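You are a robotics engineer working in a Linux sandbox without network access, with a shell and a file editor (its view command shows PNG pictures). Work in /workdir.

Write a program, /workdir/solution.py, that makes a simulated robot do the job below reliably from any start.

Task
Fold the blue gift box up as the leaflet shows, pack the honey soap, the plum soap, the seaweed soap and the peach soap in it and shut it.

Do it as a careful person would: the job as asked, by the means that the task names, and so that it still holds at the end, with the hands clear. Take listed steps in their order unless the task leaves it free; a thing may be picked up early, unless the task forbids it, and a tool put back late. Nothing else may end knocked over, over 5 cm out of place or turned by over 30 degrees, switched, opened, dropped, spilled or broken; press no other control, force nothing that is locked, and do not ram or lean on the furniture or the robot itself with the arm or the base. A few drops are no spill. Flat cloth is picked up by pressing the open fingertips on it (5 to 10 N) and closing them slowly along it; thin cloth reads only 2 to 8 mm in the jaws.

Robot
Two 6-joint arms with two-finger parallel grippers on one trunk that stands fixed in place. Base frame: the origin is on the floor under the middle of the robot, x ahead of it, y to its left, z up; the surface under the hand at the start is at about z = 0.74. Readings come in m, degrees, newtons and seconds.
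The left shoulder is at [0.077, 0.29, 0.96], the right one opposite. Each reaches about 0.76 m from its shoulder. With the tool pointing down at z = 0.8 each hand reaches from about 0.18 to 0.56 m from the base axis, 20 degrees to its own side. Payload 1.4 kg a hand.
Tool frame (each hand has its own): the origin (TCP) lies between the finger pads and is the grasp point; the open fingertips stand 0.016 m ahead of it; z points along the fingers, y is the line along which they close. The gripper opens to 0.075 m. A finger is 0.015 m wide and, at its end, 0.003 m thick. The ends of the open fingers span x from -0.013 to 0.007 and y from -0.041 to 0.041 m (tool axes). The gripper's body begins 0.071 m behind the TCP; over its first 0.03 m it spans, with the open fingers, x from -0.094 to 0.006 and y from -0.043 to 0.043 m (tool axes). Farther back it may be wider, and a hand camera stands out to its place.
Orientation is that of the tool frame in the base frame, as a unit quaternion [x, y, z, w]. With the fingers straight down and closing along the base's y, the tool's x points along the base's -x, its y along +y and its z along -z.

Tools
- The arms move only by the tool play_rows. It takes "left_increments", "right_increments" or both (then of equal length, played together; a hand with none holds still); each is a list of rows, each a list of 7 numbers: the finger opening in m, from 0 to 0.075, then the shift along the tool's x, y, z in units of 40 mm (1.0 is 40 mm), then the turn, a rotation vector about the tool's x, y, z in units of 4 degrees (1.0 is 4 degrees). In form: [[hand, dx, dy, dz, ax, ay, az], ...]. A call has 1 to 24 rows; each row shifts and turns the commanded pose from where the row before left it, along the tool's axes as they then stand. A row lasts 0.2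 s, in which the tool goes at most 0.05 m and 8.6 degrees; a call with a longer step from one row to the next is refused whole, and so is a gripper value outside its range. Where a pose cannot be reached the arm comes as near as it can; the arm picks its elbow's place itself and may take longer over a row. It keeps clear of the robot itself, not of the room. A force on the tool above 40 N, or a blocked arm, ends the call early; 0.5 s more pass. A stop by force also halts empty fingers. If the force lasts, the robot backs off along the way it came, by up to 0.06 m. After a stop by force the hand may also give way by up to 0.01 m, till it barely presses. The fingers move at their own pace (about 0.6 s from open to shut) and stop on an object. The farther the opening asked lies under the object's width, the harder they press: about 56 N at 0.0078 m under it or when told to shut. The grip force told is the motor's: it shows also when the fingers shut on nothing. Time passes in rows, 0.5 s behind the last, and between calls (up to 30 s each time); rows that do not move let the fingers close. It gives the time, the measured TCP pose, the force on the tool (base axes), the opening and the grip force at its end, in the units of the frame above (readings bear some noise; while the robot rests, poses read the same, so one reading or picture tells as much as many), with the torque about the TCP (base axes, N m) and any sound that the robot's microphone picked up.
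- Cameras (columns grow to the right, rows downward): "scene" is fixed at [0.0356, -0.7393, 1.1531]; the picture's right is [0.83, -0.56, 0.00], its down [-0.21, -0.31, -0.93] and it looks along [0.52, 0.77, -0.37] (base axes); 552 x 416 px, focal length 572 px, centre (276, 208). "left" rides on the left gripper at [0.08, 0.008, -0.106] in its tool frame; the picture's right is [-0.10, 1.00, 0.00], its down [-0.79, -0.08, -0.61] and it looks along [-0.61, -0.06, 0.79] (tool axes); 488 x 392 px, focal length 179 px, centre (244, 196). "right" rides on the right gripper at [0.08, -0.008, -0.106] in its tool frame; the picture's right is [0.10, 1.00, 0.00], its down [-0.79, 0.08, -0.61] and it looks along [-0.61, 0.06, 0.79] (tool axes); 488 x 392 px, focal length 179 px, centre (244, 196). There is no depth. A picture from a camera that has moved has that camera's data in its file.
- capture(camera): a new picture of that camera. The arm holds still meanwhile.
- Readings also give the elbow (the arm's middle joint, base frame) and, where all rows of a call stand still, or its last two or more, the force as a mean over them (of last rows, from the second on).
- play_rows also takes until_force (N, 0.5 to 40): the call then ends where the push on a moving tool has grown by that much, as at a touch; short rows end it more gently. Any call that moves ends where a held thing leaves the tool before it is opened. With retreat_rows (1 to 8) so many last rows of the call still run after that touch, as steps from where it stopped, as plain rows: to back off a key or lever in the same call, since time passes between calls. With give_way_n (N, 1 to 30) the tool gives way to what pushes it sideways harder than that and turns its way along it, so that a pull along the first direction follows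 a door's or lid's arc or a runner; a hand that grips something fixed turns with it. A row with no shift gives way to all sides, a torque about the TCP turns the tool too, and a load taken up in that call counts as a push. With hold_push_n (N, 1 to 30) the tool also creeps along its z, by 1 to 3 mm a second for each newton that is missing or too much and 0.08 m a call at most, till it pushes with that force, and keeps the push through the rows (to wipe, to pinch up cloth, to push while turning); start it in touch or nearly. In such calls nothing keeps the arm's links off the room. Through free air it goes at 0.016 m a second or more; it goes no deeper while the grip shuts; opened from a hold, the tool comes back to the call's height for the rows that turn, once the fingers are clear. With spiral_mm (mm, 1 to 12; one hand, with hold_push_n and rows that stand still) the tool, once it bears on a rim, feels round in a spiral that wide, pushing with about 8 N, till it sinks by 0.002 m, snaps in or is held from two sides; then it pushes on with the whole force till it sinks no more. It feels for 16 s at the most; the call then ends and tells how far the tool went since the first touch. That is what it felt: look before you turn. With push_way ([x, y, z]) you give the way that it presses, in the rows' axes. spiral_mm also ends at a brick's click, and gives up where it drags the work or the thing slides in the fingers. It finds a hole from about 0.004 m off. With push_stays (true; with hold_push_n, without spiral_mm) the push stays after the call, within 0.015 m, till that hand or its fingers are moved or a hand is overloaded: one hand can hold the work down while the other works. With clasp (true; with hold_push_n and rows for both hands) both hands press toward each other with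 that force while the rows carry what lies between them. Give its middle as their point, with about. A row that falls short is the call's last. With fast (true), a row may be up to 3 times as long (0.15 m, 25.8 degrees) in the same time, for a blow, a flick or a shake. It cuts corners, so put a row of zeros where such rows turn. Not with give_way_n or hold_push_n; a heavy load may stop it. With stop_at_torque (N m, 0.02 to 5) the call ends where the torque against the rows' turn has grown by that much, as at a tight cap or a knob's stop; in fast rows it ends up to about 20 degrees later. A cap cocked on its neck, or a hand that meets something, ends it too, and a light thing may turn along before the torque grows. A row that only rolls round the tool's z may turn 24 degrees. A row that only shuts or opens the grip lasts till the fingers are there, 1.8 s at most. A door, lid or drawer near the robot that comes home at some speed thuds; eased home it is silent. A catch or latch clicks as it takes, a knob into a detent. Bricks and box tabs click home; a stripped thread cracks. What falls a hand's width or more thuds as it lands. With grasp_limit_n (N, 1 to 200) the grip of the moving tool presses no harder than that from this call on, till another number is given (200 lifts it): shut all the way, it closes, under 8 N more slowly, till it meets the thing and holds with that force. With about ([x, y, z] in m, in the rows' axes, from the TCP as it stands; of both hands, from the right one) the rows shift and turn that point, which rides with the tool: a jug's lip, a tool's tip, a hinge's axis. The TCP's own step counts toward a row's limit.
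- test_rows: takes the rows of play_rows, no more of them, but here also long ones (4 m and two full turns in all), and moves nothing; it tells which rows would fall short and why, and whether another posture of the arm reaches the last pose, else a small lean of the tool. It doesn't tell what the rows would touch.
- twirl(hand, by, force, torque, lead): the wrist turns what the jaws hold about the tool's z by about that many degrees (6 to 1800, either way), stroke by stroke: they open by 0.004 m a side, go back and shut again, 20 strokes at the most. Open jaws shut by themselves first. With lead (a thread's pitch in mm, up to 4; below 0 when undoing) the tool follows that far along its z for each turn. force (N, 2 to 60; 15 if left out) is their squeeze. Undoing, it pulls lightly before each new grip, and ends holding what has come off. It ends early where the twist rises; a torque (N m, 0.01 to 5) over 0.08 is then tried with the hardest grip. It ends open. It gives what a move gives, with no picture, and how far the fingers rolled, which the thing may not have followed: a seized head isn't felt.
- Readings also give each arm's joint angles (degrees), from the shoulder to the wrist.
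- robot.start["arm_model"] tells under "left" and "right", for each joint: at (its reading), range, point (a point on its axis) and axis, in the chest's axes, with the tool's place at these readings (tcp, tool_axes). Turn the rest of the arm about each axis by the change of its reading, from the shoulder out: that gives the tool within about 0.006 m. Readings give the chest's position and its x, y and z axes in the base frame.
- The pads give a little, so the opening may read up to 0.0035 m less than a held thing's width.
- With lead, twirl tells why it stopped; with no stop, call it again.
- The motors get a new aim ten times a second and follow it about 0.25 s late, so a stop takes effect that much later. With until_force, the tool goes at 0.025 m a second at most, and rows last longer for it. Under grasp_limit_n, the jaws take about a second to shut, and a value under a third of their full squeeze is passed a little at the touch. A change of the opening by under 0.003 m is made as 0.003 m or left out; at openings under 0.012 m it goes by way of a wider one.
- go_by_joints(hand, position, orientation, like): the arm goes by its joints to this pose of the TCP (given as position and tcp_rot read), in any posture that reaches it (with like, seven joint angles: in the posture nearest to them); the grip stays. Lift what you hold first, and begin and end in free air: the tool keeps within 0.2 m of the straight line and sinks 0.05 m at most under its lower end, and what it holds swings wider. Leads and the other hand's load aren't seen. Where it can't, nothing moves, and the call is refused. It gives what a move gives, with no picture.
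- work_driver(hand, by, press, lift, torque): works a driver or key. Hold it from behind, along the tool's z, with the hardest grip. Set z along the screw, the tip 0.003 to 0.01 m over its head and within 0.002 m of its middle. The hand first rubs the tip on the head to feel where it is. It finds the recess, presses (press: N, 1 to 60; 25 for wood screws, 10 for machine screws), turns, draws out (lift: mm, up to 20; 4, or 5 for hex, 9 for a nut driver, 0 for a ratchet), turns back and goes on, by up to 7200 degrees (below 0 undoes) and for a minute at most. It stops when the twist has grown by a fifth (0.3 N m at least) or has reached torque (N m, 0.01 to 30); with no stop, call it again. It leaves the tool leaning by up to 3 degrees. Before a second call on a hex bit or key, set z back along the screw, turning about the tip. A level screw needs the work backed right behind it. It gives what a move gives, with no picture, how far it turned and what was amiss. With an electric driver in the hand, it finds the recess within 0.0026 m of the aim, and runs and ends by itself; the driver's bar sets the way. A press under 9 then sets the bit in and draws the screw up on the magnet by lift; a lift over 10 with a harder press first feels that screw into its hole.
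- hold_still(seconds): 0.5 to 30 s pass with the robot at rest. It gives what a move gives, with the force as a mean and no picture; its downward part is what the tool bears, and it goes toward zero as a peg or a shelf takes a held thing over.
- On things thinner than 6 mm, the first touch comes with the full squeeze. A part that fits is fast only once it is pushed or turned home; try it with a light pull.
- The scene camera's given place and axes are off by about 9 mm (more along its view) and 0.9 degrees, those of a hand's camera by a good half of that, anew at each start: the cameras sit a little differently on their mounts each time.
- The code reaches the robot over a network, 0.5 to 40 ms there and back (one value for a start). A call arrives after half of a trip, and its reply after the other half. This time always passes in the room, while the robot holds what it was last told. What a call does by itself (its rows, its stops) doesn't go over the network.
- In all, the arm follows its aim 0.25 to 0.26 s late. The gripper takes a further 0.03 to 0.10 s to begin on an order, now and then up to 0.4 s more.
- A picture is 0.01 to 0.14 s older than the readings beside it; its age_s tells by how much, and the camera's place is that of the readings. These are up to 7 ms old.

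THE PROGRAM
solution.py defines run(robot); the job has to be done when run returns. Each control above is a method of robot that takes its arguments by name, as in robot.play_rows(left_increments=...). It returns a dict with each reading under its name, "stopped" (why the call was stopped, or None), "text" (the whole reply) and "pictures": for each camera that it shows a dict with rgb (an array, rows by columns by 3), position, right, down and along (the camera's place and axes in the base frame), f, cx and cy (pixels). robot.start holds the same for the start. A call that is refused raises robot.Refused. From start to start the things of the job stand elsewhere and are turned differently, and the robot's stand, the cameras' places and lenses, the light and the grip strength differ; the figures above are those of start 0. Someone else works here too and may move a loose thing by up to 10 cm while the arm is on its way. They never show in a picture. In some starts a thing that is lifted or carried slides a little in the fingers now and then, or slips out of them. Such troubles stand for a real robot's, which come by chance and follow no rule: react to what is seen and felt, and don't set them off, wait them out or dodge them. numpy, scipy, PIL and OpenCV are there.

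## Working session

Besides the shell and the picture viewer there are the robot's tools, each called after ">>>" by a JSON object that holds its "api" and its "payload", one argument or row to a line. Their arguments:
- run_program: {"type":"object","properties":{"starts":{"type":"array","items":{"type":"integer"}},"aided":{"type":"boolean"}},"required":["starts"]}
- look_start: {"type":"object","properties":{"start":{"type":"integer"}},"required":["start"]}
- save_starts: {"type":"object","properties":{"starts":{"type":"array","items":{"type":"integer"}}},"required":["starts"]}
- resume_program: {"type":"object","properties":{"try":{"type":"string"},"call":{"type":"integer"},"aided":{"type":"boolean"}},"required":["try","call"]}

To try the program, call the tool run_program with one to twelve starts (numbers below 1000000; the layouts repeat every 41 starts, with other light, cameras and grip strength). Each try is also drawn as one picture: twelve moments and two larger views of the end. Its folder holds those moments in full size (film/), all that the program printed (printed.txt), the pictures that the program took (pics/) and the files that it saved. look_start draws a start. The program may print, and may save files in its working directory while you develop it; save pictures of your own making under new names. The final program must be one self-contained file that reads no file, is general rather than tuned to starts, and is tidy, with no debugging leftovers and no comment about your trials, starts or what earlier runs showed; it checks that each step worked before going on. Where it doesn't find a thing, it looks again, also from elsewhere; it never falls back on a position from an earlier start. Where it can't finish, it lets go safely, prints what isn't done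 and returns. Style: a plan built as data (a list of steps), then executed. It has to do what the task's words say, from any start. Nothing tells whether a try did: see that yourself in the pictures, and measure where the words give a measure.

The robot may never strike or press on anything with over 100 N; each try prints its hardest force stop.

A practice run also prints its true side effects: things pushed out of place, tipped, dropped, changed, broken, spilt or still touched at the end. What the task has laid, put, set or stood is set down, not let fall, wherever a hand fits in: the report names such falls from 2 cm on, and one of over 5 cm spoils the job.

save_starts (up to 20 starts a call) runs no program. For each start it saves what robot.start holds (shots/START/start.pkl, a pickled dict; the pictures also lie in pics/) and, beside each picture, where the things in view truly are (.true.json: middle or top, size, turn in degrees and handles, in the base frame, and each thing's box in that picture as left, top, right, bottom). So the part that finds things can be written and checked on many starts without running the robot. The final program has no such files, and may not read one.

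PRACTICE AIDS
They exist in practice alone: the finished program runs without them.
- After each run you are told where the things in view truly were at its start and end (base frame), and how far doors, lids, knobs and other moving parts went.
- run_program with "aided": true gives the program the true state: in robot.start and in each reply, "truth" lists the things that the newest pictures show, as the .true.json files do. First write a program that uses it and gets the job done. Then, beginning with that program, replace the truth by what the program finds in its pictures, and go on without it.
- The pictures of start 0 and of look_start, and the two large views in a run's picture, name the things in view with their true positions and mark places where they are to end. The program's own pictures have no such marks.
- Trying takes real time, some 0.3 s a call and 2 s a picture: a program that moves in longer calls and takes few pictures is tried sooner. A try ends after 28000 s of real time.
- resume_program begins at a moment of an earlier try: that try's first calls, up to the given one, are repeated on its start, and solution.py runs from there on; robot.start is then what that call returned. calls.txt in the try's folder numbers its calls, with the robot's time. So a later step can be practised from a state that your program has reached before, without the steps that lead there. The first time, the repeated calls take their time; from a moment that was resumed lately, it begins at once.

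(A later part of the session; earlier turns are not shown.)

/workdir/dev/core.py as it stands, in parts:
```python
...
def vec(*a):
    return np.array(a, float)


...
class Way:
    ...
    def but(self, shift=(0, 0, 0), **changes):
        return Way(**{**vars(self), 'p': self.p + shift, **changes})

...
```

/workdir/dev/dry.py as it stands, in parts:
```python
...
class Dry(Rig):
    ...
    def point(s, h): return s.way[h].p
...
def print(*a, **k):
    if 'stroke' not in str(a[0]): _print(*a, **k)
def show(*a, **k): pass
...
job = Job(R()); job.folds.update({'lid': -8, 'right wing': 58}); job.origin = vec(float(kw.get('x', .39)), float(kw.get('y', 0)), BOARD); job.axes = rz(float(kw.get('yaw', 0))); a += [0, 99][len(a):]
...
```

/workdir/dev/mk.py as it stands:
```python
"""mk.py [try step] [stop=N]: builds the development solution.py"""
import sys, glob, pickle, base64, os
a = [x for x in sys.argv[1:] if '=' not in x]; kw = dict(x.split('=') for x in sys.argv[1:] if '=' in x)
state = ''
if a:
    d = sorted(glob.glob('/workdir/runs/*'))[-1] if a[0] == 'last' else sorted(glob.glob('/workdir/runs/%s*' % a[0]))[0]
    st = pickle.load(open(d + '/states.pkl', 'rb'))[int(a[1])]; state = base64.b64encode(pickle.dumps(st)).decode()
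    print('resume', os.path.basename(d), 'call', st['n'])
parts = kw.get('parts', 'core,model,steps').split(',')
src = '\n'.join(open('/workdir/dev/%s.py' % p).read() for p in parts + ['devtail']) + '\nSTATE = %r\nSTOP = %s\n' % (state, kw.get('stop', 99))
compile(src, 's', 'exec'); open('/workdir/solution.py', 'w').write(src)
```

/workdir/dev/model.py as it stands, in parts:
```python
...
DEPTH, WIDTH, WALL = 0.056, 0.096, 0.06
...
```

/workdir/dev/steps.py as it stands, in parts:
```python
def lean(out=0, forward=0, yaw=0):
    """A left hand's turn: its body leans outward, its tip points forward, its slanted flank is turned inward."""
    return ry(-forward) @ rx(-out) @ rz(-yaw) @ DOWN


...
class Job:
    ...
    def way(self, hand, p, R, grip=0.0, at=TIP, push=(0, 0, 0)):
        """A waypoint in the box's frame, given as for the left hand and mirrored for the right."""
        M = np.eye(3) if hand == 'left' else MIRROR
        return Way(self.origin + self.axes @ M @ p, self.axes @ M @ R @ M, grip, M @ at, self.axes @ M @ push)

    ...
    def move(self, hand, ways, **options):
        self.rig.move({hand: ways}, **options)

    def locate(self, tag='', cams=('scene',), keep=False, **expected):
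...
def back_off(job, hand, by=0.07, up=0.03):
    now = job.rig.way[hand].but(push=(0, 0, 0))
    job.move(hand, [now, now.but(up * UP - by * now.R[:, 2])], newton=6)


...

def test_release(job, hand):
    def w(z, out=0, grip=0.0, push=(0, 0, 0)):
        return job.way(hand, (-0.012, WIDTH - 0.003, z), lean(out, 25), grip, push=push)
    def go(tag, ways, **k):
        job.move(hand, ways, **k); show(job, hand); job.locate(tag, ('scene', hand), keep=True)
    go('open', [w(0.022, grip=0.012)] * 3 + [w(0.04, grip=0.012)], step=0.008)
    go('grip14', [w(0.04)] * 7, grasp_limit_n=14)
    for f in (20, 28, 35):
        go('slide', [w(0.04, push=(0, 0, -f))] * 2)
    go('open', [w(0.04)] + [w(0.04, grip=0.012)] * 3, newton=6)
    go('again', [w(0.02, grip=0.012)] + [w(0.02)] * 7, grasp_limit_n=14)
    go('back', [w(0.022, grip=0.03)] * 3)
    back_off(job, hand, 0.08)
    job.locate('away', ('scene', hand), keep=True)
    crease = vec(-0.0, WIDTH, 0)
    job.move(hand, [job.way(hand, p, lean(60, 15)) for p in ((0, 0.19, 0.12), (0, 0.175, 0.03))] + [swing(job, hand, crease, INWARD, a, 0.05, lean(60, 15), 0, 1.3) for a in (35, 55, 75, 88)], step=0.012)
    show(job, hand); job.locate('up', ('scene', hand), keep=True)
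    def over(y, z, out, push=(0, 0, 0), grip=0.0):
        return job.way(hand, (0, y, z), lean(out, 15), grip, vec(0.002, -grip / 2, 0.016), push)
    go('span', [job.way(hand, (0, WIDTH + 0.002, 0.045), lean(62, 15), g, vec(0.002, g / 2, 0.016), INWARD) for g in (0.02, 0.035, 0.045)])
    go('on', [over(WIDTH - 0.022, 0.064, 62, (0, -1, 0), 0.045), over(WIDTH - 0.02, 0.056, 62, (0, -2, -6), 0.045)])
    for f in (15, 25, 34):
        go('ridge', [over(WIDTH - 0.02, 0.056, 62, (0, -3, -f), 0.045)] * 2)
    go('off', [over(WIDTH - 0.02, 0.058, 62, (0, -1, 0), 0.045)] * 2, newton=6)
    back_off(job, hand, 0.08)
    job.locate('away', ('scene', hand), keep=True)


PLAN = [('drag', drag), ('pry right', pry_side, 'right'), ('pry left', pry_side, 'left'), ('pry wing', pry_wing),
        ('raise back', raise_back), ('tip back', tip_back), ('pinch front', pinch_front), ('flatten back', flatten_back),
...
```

```bash
cd /workdir; ls runs/051_start23/pics | tail -12; cat dev/sheet.py; cat dev/dry.py | head -80; cat dev/opt.py; cat dev/log
```

```text
298_scene.json
298_scene.png
299_right.json
299_right.png
301_scene.json
301_scene.png
302_right.json
302_right.png
304_scene.json
304_scene.png
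305_right.json
305_right.png
import sys,glob,os
from PIL import Image, ImageDraw
import numpy as np
# usage: sheet.py run|last pattern[,pattern] cols scale [crop] 
r=sys.argv[1]
r=sorted(glob.glob('/workdir/runs/*'))[-1] if r=='last' else sorted(glob.glob(f'/workdir/runs/{r}*'))[0]
fs=[]
for p in sys.argv[2].split(','):
    sl=None
    if '@' in p: p,sl=p.split('@')
    f=sorted(glob.glob(f'{r}/pics/*{p}*.png'),key=lambda x:int(os.path.basename(x).split('_')[0]))
    if sl: f=eval(f'f[{sl}]'); f=[f] if isinstance(f,str) else f
    fs+=f
cols=int(sys.argv[3]); sc=float(sys.argv[4])
crop=eval(sys.argv[5]) if len(sys.argv)>5 else None
ims=[]
for f in fs:
    m=Image.open(f).convert('RGB')
    if crop: m=m.crop(crop)
    m=Image.fromarray((255*(np.array(m)/255.)**0.75).astype('uint8'))
    m=m.resize((int(m.width*sc),int(m.height*sc)),Image.LANCZOS); ImageDraw.Draw(m).text((3,3),os.path.basename(f)[:-4],fill=(255,0,0)); ims.append(m)
w=max(m.width for m in ims);h=max(m.height for m in ims)
W=Image.new('RGB',(w*cols,h*((len(ims)+cols-1)//cols)))
for i,m in enumerate(ims): W.paste(m,(w*(i%cols),h*(i//cols)))
W.save('/workdir/v/a.png'); print(W.size,len(ims))
"""dry.py [first step] [last step] : follows the waypoints ideally and reports tight spots"""
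import sys, pickle; sys.path.insert(0, '/workdir/dev')
import numpy as np
from fitcoll import frames, gap, stack, centres
SP = np.load('/workdir/dev/spheres.npy'); SP[SP[:, 0] == 3, 4] += .006
kw = dict(x.split('=') for x in sys.argv[1:] if '=' in x); a = [int(x) for x in sys.argv[1:] if '=' not in x]
exec('\n'.join(open('/workdir/dev/%s.py' % p).read() for p in ['core', 'model', 'steps'] + ([kw['x_']] if 'x_' in kw else [])))
import cv2
def cloud(g, h):
    P = []; N = []
    for s in (1, -1):
        for d in np.linspace(0.022, .087, 8):
            for x in np.linspace(.007, -.003 - 1.045 * d, 6):
                for y in (g / 2, g / 2 + .003 + .27 * d * (1 - .5 * (.007 - x) / .1)): P.append((x, s * y, .016 - d)); N.append('finger')
    for x in np.linspace(-.094, .006, 6):
        for y in np.linspace(-.047, .047, 7):
            for z in (-.071, -.1): P.append((x, y, z)); N.append('palm')
    for x in (-.014, .014):
        for y in (-.014, .014):
            for z in (-.014, .014): P.append((.085 + x, y + .008 * SIDE[h], -.11 + z)); N.append('cam')
    for x in np.linspace(0, .08, 6): P.append((x, 0, -.105)); N.append('rod')
    return np.array(P), N
def panel_dist(P, folds):
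    out = {}
    for n, (R, t) in panel_frames(folds).items():
        L = (P - t) @ R; poly = (np.array(PANELS[n][3]) * 1000).astype(np.float32)
        d = np.array([max(0, -cv2.pointPolygonTest(poly, (float(x * 1000), float(y * 1000)), True)) for x, y in L[:, :2]]) / 1000
        out[n] = np.hypot(d, L[:, 2] - .001)
    return out
class Dry(Rig):
    def move(s, ways, **k):
        ways = {h: w if isinstance(w, list) else [w] for h, w in ways.items()}; bad = {}
        def note(key, v, lim):
            if v < lim: bad[key] = min(bad.get(key, 999), round(v))
        for k in range(max(map(len, ways.values()))):
            ends = {h: w[min(k, len(w) - 1)] for h, w in ways.items()}
            for f in (.25, .5, .75, 1):
                now = {h: s.way[h].toward(ends[h], f) if h in ends else s.way[h] for h in HANDS}; F = {}
                for h, w in now.items():
                    q, e = s.arm[h].inverse(w.p - w.R @ w.at, w.R, s.q[h])
                    if e > 1e-3: q, e = min([(q, e), s.arm[h].inverse(w.p - w.R @ w.at, w.R, s.joints(h))], key=lambda r: r[1])
                    s.q[h] = q if e < 1e-3 else s.joints(h); F[h] = stack([frames(h, q)])
                    if h not in ends: continue
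                    r = s.arm[h].range; m = np.minimum(q - r[:, 0], r[:, 1] - q)
                    note(h[0] + ' IK', -e * 1000, -1); note('%s J%d' % (h[0], m.argmin() + 1), m.min(), 10)
                    P, N = cloud(w.grip, h); P = (P - w.at) @ w.R.T + w.p; C = centres(F[h], SP)[0][SP[:, 0] < 3]
                    rad = np.r_[np.zeros(len(P)), SP[SP[:, 0] < 3, 4]]; P = np.r_[P, C]; N = N + ['wrist'] * len(C)
                    z = (P[:, 2] - rad - BOARD) * 1000; z[np.array(N) == 'finger'] += 22; note(h[0] + ' low ' + N[z.argmin()], z.min(), 25)
                    note(h[0] + ' near', (P[:, 0] - rad)[P[:, 2] < .88].min() * 1000 if (P[:, 2] < .88).any() else 999, 175)
                    for n, d in panel_dist((P - job.origin) @ job.axes, job.folds).items():
                        d = (d - rad) * 1000; i = d.argmin()
                        if panel_frames(job.folds)[n][0][2, 2] < .99: note('%s %s/%s' % (h[0], N[i], n), d[i], 8)
                note('GAP', gap(F['left'], F['right'], SP)[0] * 1000, 25)
            s.way.update(ends)
        if any('IK' in k for k in bad): bad = {k: v for k, v in bad.items() if 'IK' in k or ' J' in k}
        if 'all' not in kw: bad = {k: v for k, v in bad.items() if 'finger/' not in k}
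        if bad and a[0] <= K: f = sys._getframe(1); f = f.f_back if f.f_code.co_name == 'move' else f; print('   ', f.f_code.co_name, f.f_lineno - OFF, bad)
    def torque(s, h): return np.zeros(3)
    def point(s, h): return s.way[h].p
    def push(s, h): return s.way[h].push
    def opening(s, h): return s.way[h].grip if h in s.way else .075
OFF = sum(open('/workdir/dev/%s.py' % p).read().count('\n') + 1 for p in ('core', 'model'))
class R: start = pickle.load(open('/workdir/shots/0/start.pkl', 'rb')); T = None
Rig = Dry
_print = print
def print(*a, **k):
    if 'stroke' not in str(a[0]): _print(*a, **k)
def show(*a, **k): pass
def angles(*a, **k): pass
job = Job(R()); job.folds.update({'lid': -8, 'right wing': 58}); job.origin = vec(float(kw.get('x', .39)), float(kw.get('y', 0)), BOARD); job.axes = rz(float(kw.get('yaw', 0))); a += [0, 99][len(a):]
for K, (name, action, *args) in enumerate(PLAN):
    if K > a[1]: break
    if K >= a[0]: print(K, name)
    action(job, *args)
import sys; sys.argv=['x','99','-1']; exec(open('/workdir/dev/dry.py').read())
import itertools
def clear(hand, w, folds, skip=(), low=.02):
    P, N = cloud(w.grip, hand); P = (P - w.at) @ w.R.T + w.p; L = (P - job.origin) @ job.axes; N = np.array(N)
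    out = {'board': (L[N != 'finger', 2].min() - low) * 1000}
    for n, (R, t) in panel_frames(folds).items():
        if n in skip or R[2, 2] > .99: continue
        Q = (L - t) @ R; poly = np.array(PANELS[n][3]); e = np.roll(poly, -1, 0) - poly
        d = Q[:, None, :2] - poly; f = np.clip((d * e).sum(-1) / (e * e).sum(-1), 0, 1)
        dist = np.linalg.norm(d - f[..., None] * e, axis=-1).min(1); cr = e[:, 0] * d[..., 1] - e[:, 1] * d[..., 0]
        dist[(cr >= 0).all(1) | (cr <= 0).all(1)] = 0
        out[n] = np.hypot(dist, Q[:, 2] - .001).min() * 1000
    k = min(out, key=out.get); return round(out[k]), k
def margin(hand, w, q0=None):
    arm = job.rig.arm[hand]; q, e = arm.inverse(w.p - w.R @ w.at, w.R, job.rig.joints(hand) if q0 is None else q0)
    if e > 1e-3: return -99, q
    r = arm.range; return np.minimum(q - r[:, 0], r[:, 1] - q).min(), q
def near(hand, w, q):
    P, N = cloud(w.grip, hand); P = (P - w.at) @ w.R.T + w.p; C = centres(stack([frames(hand, q)]), SP)[0][SP[:, 0] < 3]
    rad = np.r_[np.zeros(len(P)), SP[SP[:, 0] < 3, 4]]; P = np.r_[P, C]
    return (P[:, 0] - rad)[P[:, 2] < .88].min() * 1000 if (P[:, 2] < .88).any() else 999
def armgap(hand, q, other_q):
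    F = {hand: stack([frames(hand, q)]), OTHER[hand]: stack([frames(OTHER[hand], other_q)])}
    return gap(F['left'], F['right'], SP)[0] * 1000
def clear_body(hand, w, folds, skip=(), dmin=.02):
    """clearance of everything farther than dmin from the tip to all panels, also the pushed one"""
    return clear(hand, w, folds, skip)
def dp(knots, grid, score, cost=.08, cap=18):
    grid = np.array(grid, float); S = np.array([[min(cap, score(a, g)) for g in grid] for a in knots])
    D = np.linalg.norm((grid[:, None] - grid[None]) * np.array([1, 1, .6]), axis=2); D = cost * D ** 2 / 20
    pen = lambda s: (cap - s) ** 2 / 10
    V = pen(S[0]); back = []
    for s in S[1:]:
        T = V[None] + D; back.append(T.argmin(1)); V = T.min(1) + pen(s)
    i = V.argmin(); path = [i]
    for b in back[::-1]: i = b[i]; path.append(i)
    for a, i, s in zip(knots, path[::-1], S): print(a, grid[i], round(s[i], 1))
#!/bin/bash
cd /workdir; for d in $(ls -d runs/* | tail -${1:-1}); do [ -n "$1" ] && echo "== $d"; cat $d/log.txt; done
```

```bash
cd /workdir; python3 - <<'E'
from PIL import Image
import glob
f=sorted(glob.glob('runs/051_start23/pics/*scene.png'))
ims=[Image.open(x).crop((150,60,430,330)).resize((840,810),Image.LANCZOS) for x in (f[-6],f[-3])]
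o=Image.new('RGB',(1680,810)); [o.paste(m,(840*i,0)) for i,m in enumerate(ims)]; o.save('v/a.png')
E
```

```text
(no output)
```

View /workdir/v/a.png

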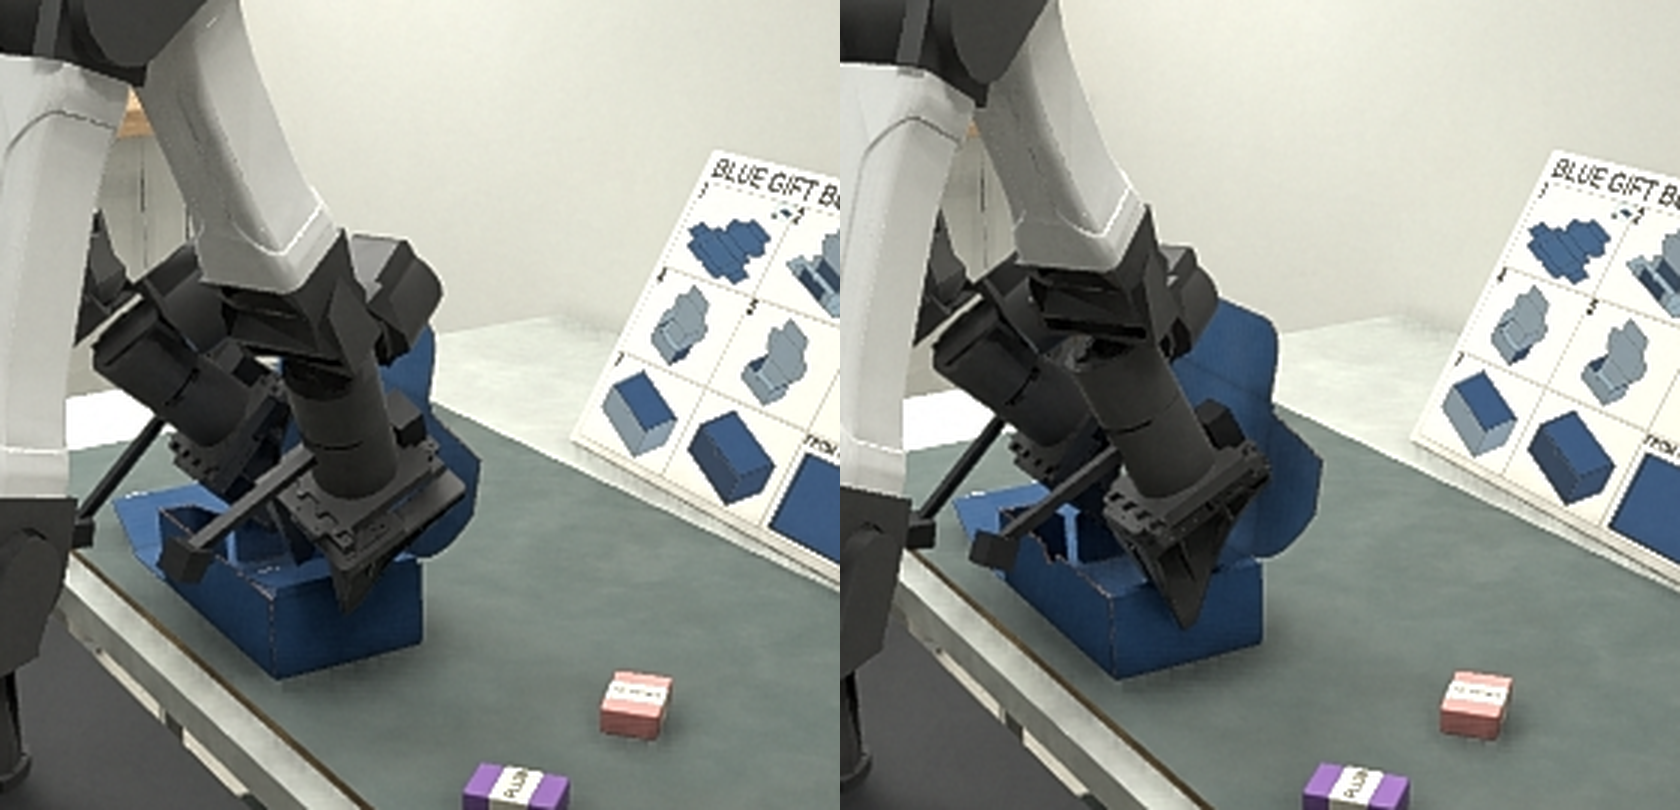

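```bash
cd /workdir; python3 - <<'E'
import re
s=open('dev/steps.py').read()
a=s.index('def test_release'); b=s.index('PLAN = [')
s=s[:a]+'''def test_release(job, hand):
    def w(z, grip=0.012, push=(0, 0, 0), x=0.022, pitch=52):
        return job.way(hand, (x, WIDTH - 0.003, z), lean(0, pitch), grip, push=push)
    def go(tag, ways, **k):
        job.move(hand, ways, **k); show(job, hand); job.locate(tag, ('scene', hand), keep=True)
    go('open', [w(0.022, x=-0.012, pitch=25)] * 3 + [w(0.028)], step=0.008, turn=5)
    go('down', [w(0.014), w(0.012, push=(0, 0, -5))], step=0.005)
    for f in (12, 20, 30):
        go('press', [w(0.012, push=(0, 0, -f))] * 2)
    go('shut', [w(0.012, 0, push=(0, 0, -30))] * 7, grasp_limit_n=20)
    go('light', [w(0.012, 0)] * 2, newton=6)
    go('back', [w(0.022, 0.03)] * 3)
    back_off(job, hand, 0.08)
    job.locate('away', ('scene', hand), keep=True)


'''+s[b:]
open('dev/steps.py','w').write(s)
E
python3 dev/dry.py 22 22; python3 dev/mk.py 051 22
```

```text
22 release
    go 342 {'r low cam': 21}
    go 342 {'r low cam': 5, 'r palm/right inner': 2, 'r palm/right front ear': 3, 'r palm/right top': 1}
    go 342 {'r low cam': 5, 'r palm/right top': 1, 'r palm/right inner': 2, 'r palm/right front ear': 3}
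    go 342 {'r low cam': 5, 'r palm/right top': 1, 'r palm/right inner': 2, 'r palm/right front ear': 3}
    go 342 {'r low cam': 5, 'r palm/right top': 1, 'r palm/right inner': 2, 'r palm/right front ear': 3}
    go 342 {'r low cam': 5}
    go 342 {'r low cam': 5}
    go 342 {'r low cam': 7, 'r palm/right outer': 5, 'r palm/right top': 4, 'r palm/right inner': 4, 'r palm/right front ear': 5}
    back_off 44 {'r low cam': 15}
resume 051_start23 call 252
```

```bash
cd /workdir; python3 - <<'E'
s=open('dev/steps.py').read()
s=s.replace('''    def w(z, grip=0.012, push=(0, 0, 0), x=0.022, pitch=52):
        return job.way(hand, (x, WIDTH - 0.003, z), lean(0, pitch), grip, push=push)
''','''    def w(z, grip=0.012, push=(0, 0, 0), pitch=48):
        return job.way(hand, (-0.04, WIDTH - 0.003, z + 0.051), lean(0, pitch), grip, vec(0.006, 0, -0.071), push=push)
''').replace("[w(0.022, x=-0.012, pitch=25)] * 3 +","[job.rig.way[hand].but(grip=0.012)] * 3 +")
open('dev/steps.py','w').write(s)
E
python3 dev/dry.py 22 22; python3 dev/mk.py 051 22
```

```text
22 release
    go 342 {'r low cam': 11, 'r palm/right inner': 3, 'r palm/right front ear': 3, 'r palm/right top': 2}
    go 342 {'r low cam': 11, 'r palm/right top': 2, 'r palm/right inner': 3, 'r palm/right front ear': 3}
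    go 342 {'r low cam': 11, 'r palm/right top': 2, 'r palm/right inner': 3, 'r palm/right front ear': 3}
    go 342 {'r low cam': 11, 'r palm/right top': 2, 'r palm/right inner': 3, 'r palm/right front ear': 3}
    go 342 {'r low cam': 11}
    go 342 {'r low cam': 11}
    go 342 {'r low cam': 13, 'r palm/right outer': 5, 'r palm/right top': 5, 'r palm/right inner': 5, 'r palm/right front ear': 6}
    back_off 44 {'r low cam': 21}
resume 051_start23 call 252
```

>>> {"api": "resume_program", "payload": {
  "try": "051_start23",
  "call": 252,
  "aided": true
}}

```text
start 23: the program ran to its end; ended at 412 s after 27 calls; force stops 0; side effects: gift box left back ear is still touched; picture: runs/054_start23/film.png
truly, at the start (base frame, m): blue gift box middle [0.444, -0.01, 0.75], turned -90.0 degrees; honey soap middle [0.576, 0.369, 0.758], turned -109.0 degrees; blue gift box inside top [0.448, -0.01, 0.751], turned -90.0 degrees; plum soap middle [0.37, -0.324, 0.758], turned -51.0 degrees; seaweed soap middle [0.493, 0.327, 0.758], turned 129.0 degrees; peach soap middle [0.5, -0.272, 0.758], turned 41.0 degrees; blue gift box right front ear middle [0.36, -0.128, 0.75], turned to -0.0 degrees (shut 90.0, open 0.0); blue gift box front wall middle [0.358, -0.01, 0.75], turned to 0.0 degrees (shut 90.0, open 0.0); blue gift box right outer wall middle [0.444, -0.136, 0.75], turned to 0.0 degrees (shut 90.0, open 0.0); blue gift box right wall top middle [0.444, -0.168, 0.75], turned to -0.0 degrees (shut 90.0, open 0.0); blue gift box left front ear middle [0.36, 0.108, 0.75], turned to -0.0 degrees (shut 90.0, open 0.0); blue gift box right inner wall middle [0.444, -0.2, 0.75], turned to -0.0 degrees (shut 90.0, open 0.0); blue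 gift box left outer wall middle [0.444, 0.116, 0.75], turned to 0.0 degrees (shut 90.0, open 0.0); blue gift box right back ear middle [0.528, -0.128, 0.75], turned to 0.0 degrees (shut 90.0, open 0.0); blue gift box back wall middle [0.53, -0.01, 0.75], turned to -0.0 degrees (shut 90.0, open 0.0); gift box work board middle [0.528, -0.01, 0.744], turned -90.0 degrees
truly, at the end (base frame, m): blue gift box middle [0.389, -0.013, 0.75], turned -92.0 degrees; honey soap middle [0.576, 0.369, 0.758], turned -109.0 degrees; plum soap middle [0.37, -0.325, 0.758], turned -51.0 degrees; seaweed soap middle [0.493, 0.327, 0.758], turned 129.0 degrees; peach soap middle [0.5, -0.272, 0.758], turned 41.0 degrees; blue gift box left back ear middle [0.423, 0.079, 0.778], turned to 90.7 degrees (shut 90.0, open 0.0); blue gift box left outer wall middle [0.393, 0.113, 0.75], turned to 0.8 degrees (shut 90.0, open 0.0); blue gift box left front ear middle [0.36, 0.081, 0.779], turned to 91.0 degrees (shut 90.0, open 0.0); blue gift box right inner wall middle [0.386, -0.118, 0.81], turned to 74.0 degrees (shut 90.0, open 0.0); blue gift box right wall top middle [0.385, -0.146, 0.8], turned to 37.6 degrees (shut 90.0, open 0.0); blue gift box left wall top middle [0.394, 0.145, 0.751], turned to -0.2 degrees (shut 90.0, open 0.0); blue gift box right front ear middle [0.354, -0.106, 0.779], turned to 89.5 degrees (shut 90.0, open 0.0); blue gift box left lid wing middle [0.456, 0.095, 0.866], turned to -1.0 degrees (shut 90.0, open 0.0); blue gift box right outer wall middle [0.386, -0.128, 0.774], turned to 51.8 degrees (shut 90.0, open 0.0); blue gift box back wall middle [0.445, -0.015, 0.78], turned to 91.4 degrees (shut 90.0, open 0.0); blue gift box left inner wall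 middle [0.395, 0.174, 0.763], turned to 23.6 degrees (shut 90.0, open 0.0)
truly, parts that move: blue gift box right front ear turns from 90 (shut) to 0 (open) degrees: -0 at the start, -0 to 90.1 on the way, 89.5 at the end; blue gift box front wall turns from 90 (shut) to 0 (open) degrees: 0 at the start, 0 to 88.2 on the way, 88.2 at the end; blue gift box right outer wall turns from 90 (shut) to 0 (open) degrees: 0 at the start, 0 to 90.4 on the way, 51.8 at the end; blue gift box right wall top turns from 90 (shut) to 0 (open) degrees: -0 at the start, -0 to 73.4 on the way, 37.6 at the end; blue gift box left front ear turns from 90 (shut) to 0 (open) degrees: -0 at the start, -0 to 91 on the way, 91 at the end; blue gift box right inner wall turns from 90 (shut) to 0 (open) degrees: -0 at the start, -0 to 129.2 on the way, 74 at the end; blue gift box left outer wall turns from 90 (shut) to 0 (open) degrees: 0 at the start, 0 to 0.8 on the way, 0.8 at the end; blue gift box right back ear turns from 90 (shut) to 0 (open) degrees: 0 at the start, 0 to 0 on the way, 0 at the end
```

```bash
cd /workdir; dev/log | cut -c1-190
```

```text
STEP 22 release #252
 t400  r [-40. -93.  79.] err [-0.  5.  3.] F [ 2.3 -1.4 -2. ] g11.8
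  #255 open bw=92 fw=88 lbe=91 lfe=91 liw=24 l=-8 rbe=90 rfe=90 riw=129 rlw=-11 row=90 rwt=43 [0.389, -0.013, 0.75] -92.0 
 t401  r [-40. -93.  63.] err [2. 6. 8.] F [  3.6  -0.1 -10.9] g11.8
  #258 down bw=92 fw=88 lbe=91 lfe=91 liw=24 l=-8 rbe=90 rfe=90 riw=129 rlw=-11 row=90 rwt=45 [0.389, -0.013, 0.75] -92.0 
 t403  r [-40. -93.  63.] err [2. 6. 7.] F [  3.4  -0.1 -17.3] g11.5
  #261 press bw=92 fw=88 lbe=91 lfe=91 liw=24 l=-8 rbe=90 rfe=90 riw=129 rlw=-11 row=90 rwt=49 [0.389, -0.013, 0.75] -92.0 
 t404  r [-40. -93.  63.] err [0. 5. 5.] F [  3.1  -0.1 -24.3] g11.5
  #264 press bw=92 fw=88 lbe=91 lfe=91 liw=24 l=-8 rbe=90 rfe=90 riw=129 rlw=-11 row=90 rwt=57 [0.389, -0.013, 0.75] -92.0 
 t406  r [-40. -93.  63.] err [-4.  3. -2.] F [  0.8  -1.2 -29.6] g11.5
  #267 press bw=92 fw=88 lbe=91 lfe=91 liw=24 l=-8 rbe=90 rfe=90 riw=129 rlw=-11 row=90 rwt=72 [0.389, -0.013, 0.75] -92.0 
 t408  r [-40. -93.  63.] err [-4.  1. -2.] F [  0.5  -0.9 -29.6] g5.9
  #270 shut bw=92 fw=88 lbe=91 lfe=91 liw=24 l=-10 rbe=90 rfe=90 riw=129 rlw=-11 row=90 rwt=73 [0.389, -0.013, 0.75] -92.0 
 t409  r [-40. -93.  63.] err [3. 4. 7.] F [ 2.7  0.3 -5.3] g5.9
  #273 light bw=92 fw=88 lbe=91 lfe=91 liw=24 l=-10 rbe=90 rfe=90 riw=129 rlw=-11 row=90 rwt=73 [0.389, -0.013, 0.75] -92.0 
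 t410  r [-40. -93.  73.] err [ 0.  3. -1.] F [-1.6 -1.4  2.4] g30.0
  #276 back bw=92 fw=88 lbe=91 lfe=91 liw=24 l=-10 rbe=90 rfe=90 riw=129 rlw=-11 row=89 rwt=63 [0.389, -0.013, 0.75] -92.0 
  #279 away bw=91 fw=88 lbe=91 lfe=91 liw=24 l=-10 rbe=90 rfe=90 riw=74 rlw=-11 row=52 rwt=38 [0.389, -0.013, 0.75] -92.0 
```

```bash
cd /workdir; ls v | head -50; ls -d runs/00* runs/01* | head -30; cat runs/054_start23/printed.txt | tail -20; tail -5 runs/054_start23/calls.txt | cut -c1-400
```

```text
a.png
b.png
runs/003_start1
runs/004_start1
runs/005_start1
runs/006_start1
runs/007_start1
runs/008_start1
runs/009_start1
runs/010_start1
runs/011_start1
runs/012_start1
runs/013_start1
runs/014_start1
runs/015_start1
runs/016_start1
runs/017_start1
runs/018_start1
runs/019_start1
275 410.6 s capture
276 410.6 s capture
277 412.1 s play_rows
278 412.1 s capture
279 412.1 s capture
```

```bash
cd /workdir; python3 dev/sheet.py last "scene@3,scene@5" 2 4 "(170,130,370,330)"
```

```text
(1600, 800) 2
```

View /workdir/v/a.png

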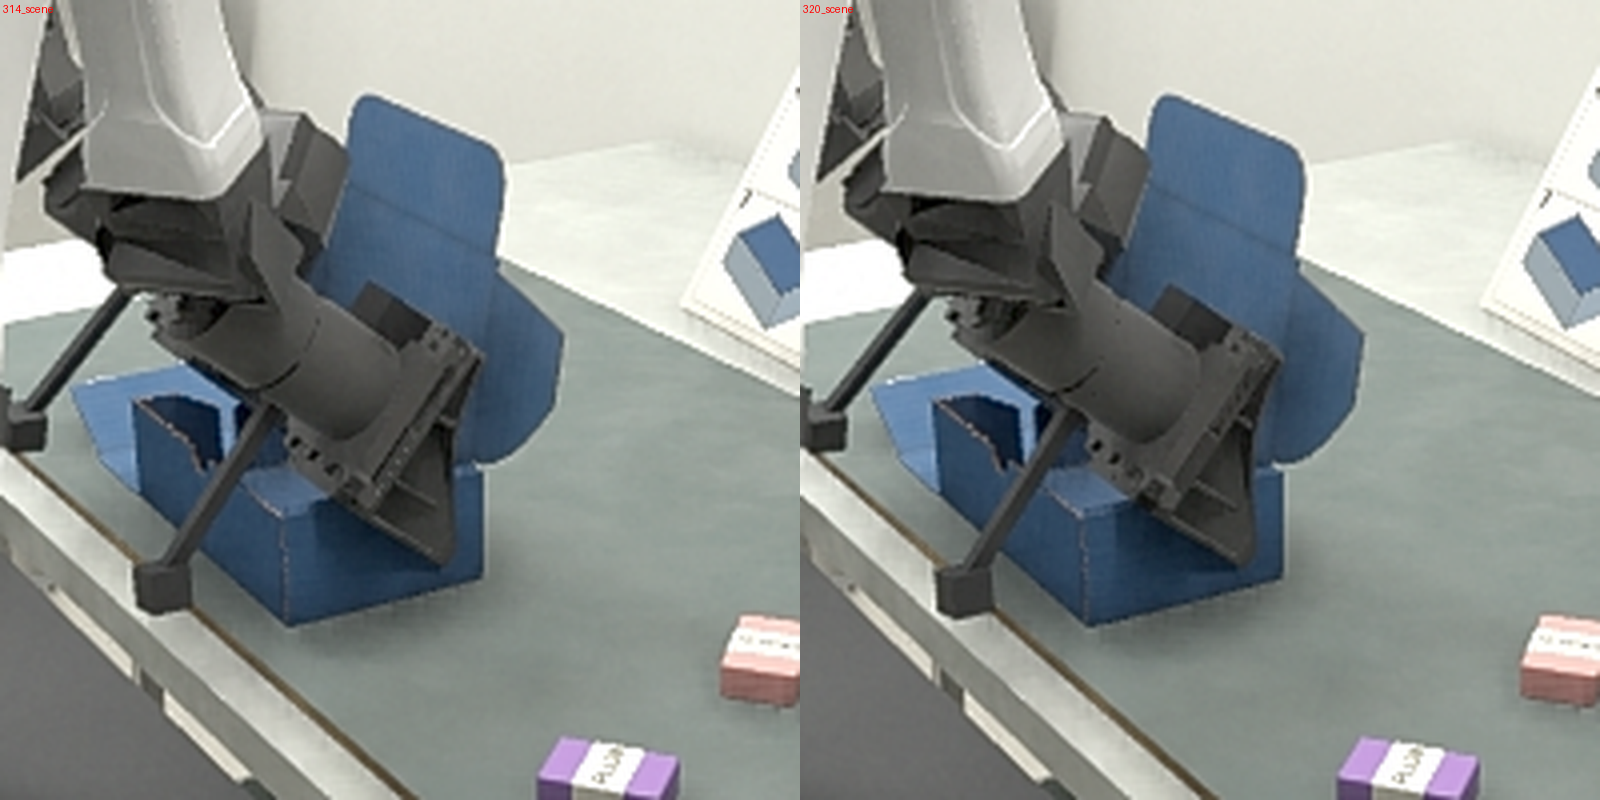

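```bash
cd /workdir; python3 - <<'E'
from PIL import Image
import glob,json
# find scene pictures where leaflet is large
ims=[]
for n in range(30):
    f=glob.glob(f'shots/{n}/pics/*scene.png')[0]; ims.append(Image.open(f).resize((276,208)))
W=Image.new('RGB',(276*6,208*5))
for i,m in enumerate(ims): W.paste(m,(276*(i%6),208*(i//6)))
W.save('v/a.png')
E
ls runs/003_start1/pics runs/004_start1/pics | head -40
```

```text
runs/003_start1/pics:
000_left.json
000_left.png
000_right.json
000_right.png
000_scene.json
000_scene.png
007_scene.json
007_scene.png
008_left.json
008_left.png
009_right.json
009_right.png
013_scene.json
013_scene.png
014_left.json
014_left.png
015_right.json
015_right.png
019_scene.json
019_scene.png
020_left.json
020_left.png
021_right.json
021_right.png
023_scene.json
023_scene.png
024_left.json
024_left.png
025_right.json
025_right.png

runs/004_start1/pics:
000_left.json
000_left.png
000_right.json
000_right.png
000_scene.json
000_scene.png
021_scene.json
```

View /workdir/v/a.png

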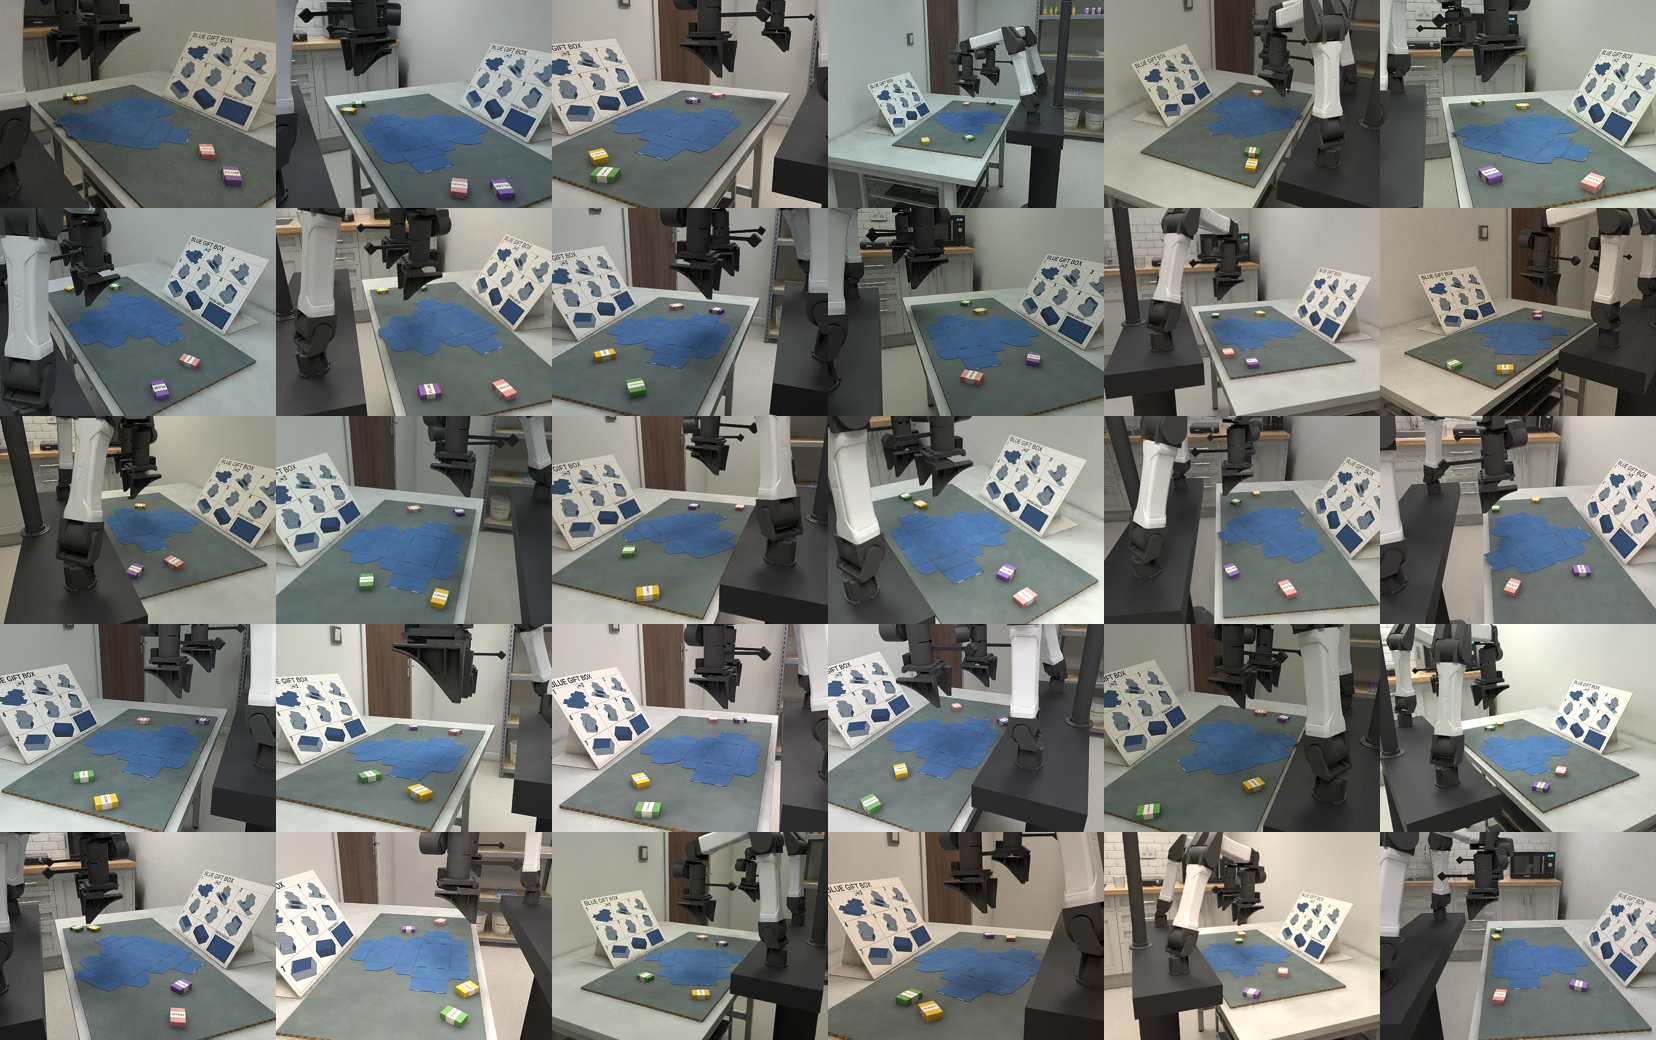

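```bash
cd /workdir; python3 - <<'E'
from PIL import Image
import glob
a=Image.open(glob.glob('shots/27/pics/*scene.png')[0]).crop((0,50,240,270)).resize((840,770),Image.LANCZOS)
b=Image.open(glob.glob('shots/0/pics/*scene.png')[0]).crop((312,55,552,275)).resize((840,770),Image.LANCZOS)
W=Image.new('RGB',(1680,770)); W.paste(a,(0,0)); W.paste(b,(840,0)); W.point(lambda v:255*(v/255)**.7).save('v/a.png')
E
```

```text
(no output)
```

View /workdir/v/a.png

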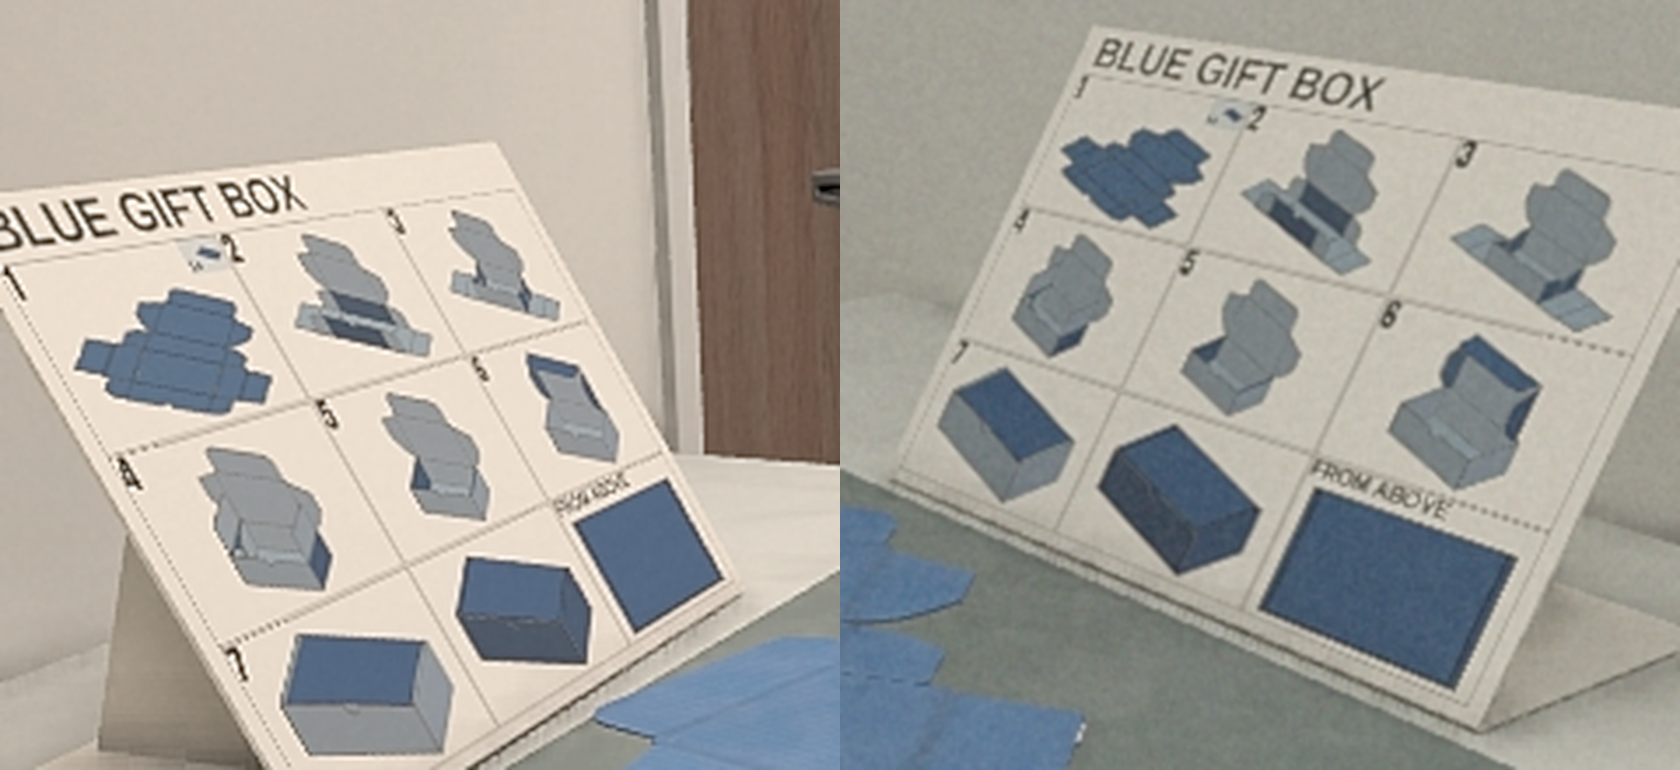

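```bash
cd /workdir; python3 - <<'E'
s=open('dev/steps.py').read()
a=s.index("    def go(tag, ways, **k):", s.index('def test_release')); b=s.index('PLAN = [')
s=s[:a]+'''    def go(tag, ways, **k):
        job.move(hand, ways, **k); show(job, hand); print(job.rig.last[hand + '_ft_force']); job.locate(tag, ('scene', 'left'), keep=True)
    go('open', [job.rig.way[hand].but(grip=0.012)] * 3 + [w(0.032)], step=0.008, turn=5)
    go('down', [w(0.02), w(0.016, push=(0, 0, -5))], step=0.005)
    for f in (25, 31, 35, 38):
        go('press', [w(0.016, push=(0, 0, -f))] * 2)
    if job.rig.robot.T is None: return
    job.rig.last = job.rig.robot.hold_still(seconds=15); job.locate('held', ('scene', 'left'), keep=True)
    go('shut', [w(0.016, 0, push=(0, 0, -38))] * 7, grasp_limit_n=20)
    go('light', [w(0.016, 0)] * 2, newton=6)
    go('back', [w(0.03, 0.03)] * 3)
    back_off(job, hand, 0.08)
    job.locate('away', ('scene', hand), keep=True)


'''+s[b:]
open('dev/steps.py','w').write(s)
E
python3 dev/dry.py 22 22; python3 dev/mk.py 051 22
```

```text
22 release
[0.5, -0.5, 0.6]
    go 342 {'r low cam': 15}
[0.5, -0.5, 0.6]
    go 342 {'r low cam': 15}
[0.5, -0.5, 0.6]
    go 342 {'r low cam': 15}
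[0.5, -0.5, 0.6]
    go 342 {'r low cam': 15}
[0.5, -0.5, 0.6]
    go 342 {'r low cam': 15}
[0.5, -0.5, 0.6]
resume 051_start23 call 252
```

>>> {"api": "resume_program", "payload": {
  "try": "051_start23",
  "call": 252,
  "aided": true
}}

```text
start 23: the program ran to its end; ended at 406 s after 16 calls; force stops 1, the hardest at 40 N; side effects: gift box left back ear is still touched; gift box right side is still touched; gift box right inner is still touched; gift box right roll is still touched; picture: runs/055_start23/film.png
truly, at the start (base frame, m): blue gift box middle [0.444, -0.01, 0.75], turned -90.0 degrees; honey soap middle [0.576, 0.369, 0.758], turned -109.0 degrees; blue gift box inside top [0.448, -0.01, 0.751], turned -90.0 degrees; plum soap middle [0.37, -0.324, 0.758], turned -51.0 degrees; seaweed soap middle [0.493, 0.327, 0.758], turned 129.0 degrees; peach soap middle [0.5, -0.272, 0.758], turned 41.0 degrees; blue gift box right front ear middle [0.36, -0.128, 0.75], turned to -0.0 degrees (shut 90.0, open 0.0); blue gift box front wall middle [0.358, -0.01, 0.75], turned to 0.0 degrees (shut 90.0, open 0.0); blue gift box right outer wall middle [0.444, -0.136, 0.75], turned to 0.0 degrees (shut 90.0, open 0.0); blue gift box right wall top middle [0.444, -0.168, 0.75], turned to -0.0 degrees (shut 90.0, open 0.0); blue gift box left front ear middle [0.36, 0.108, 0.75], turned to -0.0 degrees (shut 90.0, open 0.0); blue gift box right inner wall middle [0.444, -0.2, 0.75], turned to -0.0 degrees (shut 90.0, open 0.0); blue gift box left outer wall middle [0.444, 0.116, 0.75], turned to 0.0 degrees (shut 90.0, open 0.0); blue gift box right back ear middle [0.528, -0.128, 0.75], turned to 0.0 degrees (shut 90.0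, open 0.0); blue gift box back wall middle [0.53, -0.01, 0.75], turned to -0.0 degrees (shut 90.0, open 0.0); gift box work board middle [0.528, -0.01, 0.744], turned -90.0 degrees
truly, at the end (base frame, m): blue gift box middle [0.394, -0.011, 0.751], turned -92.0 degrees; honey soap middle [0.576, 0.369, 0.758], turned -109.0 degrees; plum soap middle [0.37, -0.325, 0.758], turned -51.0 degrees; seaweed soap middle [0.493, 0.327, 0.758], turned 129.0 degrees; peach soap middle [0.5, -0.272, 0.758], turned 41.0 degrees; blue gift box left back ear middle [0.427, 0.079, 0.78], turned to 92.6 degrees (shut 90.0, open 0.0); blue gift box right outer wall middle [0.389, -0.107, 0.781], turned to 89.7 degrees (shut 90.0, open 0.0); blue gift box right wall top middle [0.389, -0.106, 0.812], turned to 63.9 degrees (shut 90.0, open 0.0); blue gift box right front ear middle [0.357, -0.104, 0.78], turned to 89.6 degrees (shut 90.0, open 0.0); blue gift box left outer wall middle [0.399, 0.114, 0.752], turned to 0.7 degrees (shut 90.0, open 0.0); blue gift box left front ear middle [0.365, 0.083, 0.781], turned to 91.0 degrees (shut 90.0, open 0.0); blue gift box left wall top middle [0.4, 0.147, 0.753], turned to -0.2 degrees (shut 90.0, open 0.0); blue gift box left lid wing middle [0.459, 0.095, 0.869], turned to -1.0 degrees (shut 90.0, open 0.0); blue gift box right lid wing middle [0.454, -0.124, 0.867], turned to -11.2 degrees (shut 90.0, open 0.0); blue gift box left inner wall middle [0.401, 0.176, 0.765], turned to 23.6 degrees (shut 90.0, open 0.0); blue gift box front wall middle [0.336, -0.009, 0.78], turned to 88.2 degrees (shut 90.0, open 0.0)
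truly, parts that move: blue gift box right front ear turns from 90 (shut) to 0 (open) degrees: -0 at the start, -0 to 90.1 on the way, 89.6 at the end; blue gift box front wall turns from 90 (shut) to 0 (open) degrees: 0 at the start, 0 to 88.2 on the way, 88.2 at the end; blue gift box right outer wall turns from 90 (shut) to 0 (open) degrees: 0 at the start, 0 to 90.4 on the way, 89.7 at the end; blue gift box right wall top turns from 90 (shut) to 0 (open) degrees: -0 at the start, -0 to 75.6 on the way, 63.9 at the end; blue gift box left front ear turns from 90 (shut) to 0 (open) degrees: -0 at the start, -0 to 91 on the way, 91 at the end; blue gift box right inner wall turns from 90 (shut) to 0 (open) degrees: -0 at the start, -0 to 129.4 on the way, 110.4 at the end; blue gift box left outer wall turns from 90 (shut) to 0 (open) degrees: 0 at the start, 0 to 0.8 on the way, 0.7 at the end; blue gift box right back ear turns from 90 (shut) to 0 (open) degrees: 0 at the start, 0 to 0 on the way, 0 at the end
```

```bash
cd /workdir; dev/log | cut -c1-190
```

```text
STEP 22 release #252
 t400  r [-40. -93.  83.] err [-0.  5.  3.] F [ 2.  -1.5 -1.6] g11.8
[1.5, 2.2, -0.1]
  #255 open bw=92 fw=88 lbe=91 lfe=91 liw=24 l=-8 rbe=90 rfe=90 riw=129 rlw=-11 row=90 rwt=43 [0.39, -0.013, 0.75] -92.0 
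 t402  r [-40. -93.  67.] err [0. 6. 4.] F [ 2.8 -0.9 -8.5] g11.8
[0.4, 0.9, 3.5]
  #258 down bw=92 fw=88 lbe=91 lfe=91 liw=24 l=-8 rbe=90 rfe=90 riw=128 rlw=-11 row=90 rwt=46 [0.39, -0.013, 0.75] -92.0 
 t404  r [-40. -93.  67.] err [-4.  3. -1.] F [  1.5  -1.  -25.7] g11.5
[0.2, 1.1, 21.3]
  #261 press bw=91 fw=88 lbe=91 lfe=91 liw=24 l=-8 rbe=90 rfe=90 riw=112 rlw=-11 row=90 rwt=63 [0.389, -0.013, 0.75] -92.0 
 t405  r [-40. -93.  67.] err [-5.  2. -6.] F [ -1.2  -2.1 -26.7] g11.5
[0.3, 1.8, 23.8]
  #264 press bw=91 fw=88 lbe=91 lfe=91 liw=24 l=-8 rbe=90 rfe=90 riw=100 rlw=-11 row=90 rwt=76 [0.389, -0.013, 0.75] -92.0 
   NOTE 265 stops so far: 1, the hardest at 40 N
   NOTE 265 stopped in row 3 (right hand): the force on the tool passed its limit at 40 N (the readings are from after the stop); the commanded pose is now the me
FAILED Trouble('a move ended early: stopped in row 3 (right hand): the force on the tool passed its limit at 40 N (the readings are from after the stop); the commanded pose is now the measur
[('test_release', "go('press', [w(0.016, push=(0, 0, -f))] * 2)"), ('go', 'job.move(hand, ways, **k); show(job, hand); print(job.rig.last[hand + ')]
  #268 end bw=91 fw=88 lbe=93 lfe=91 liw=24 l=-8 rbe=90 rfe=90 riw=110 rlw=-11 row=90 rwt=64 [0.394, -0.011, 0.752] -92.0 1
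```

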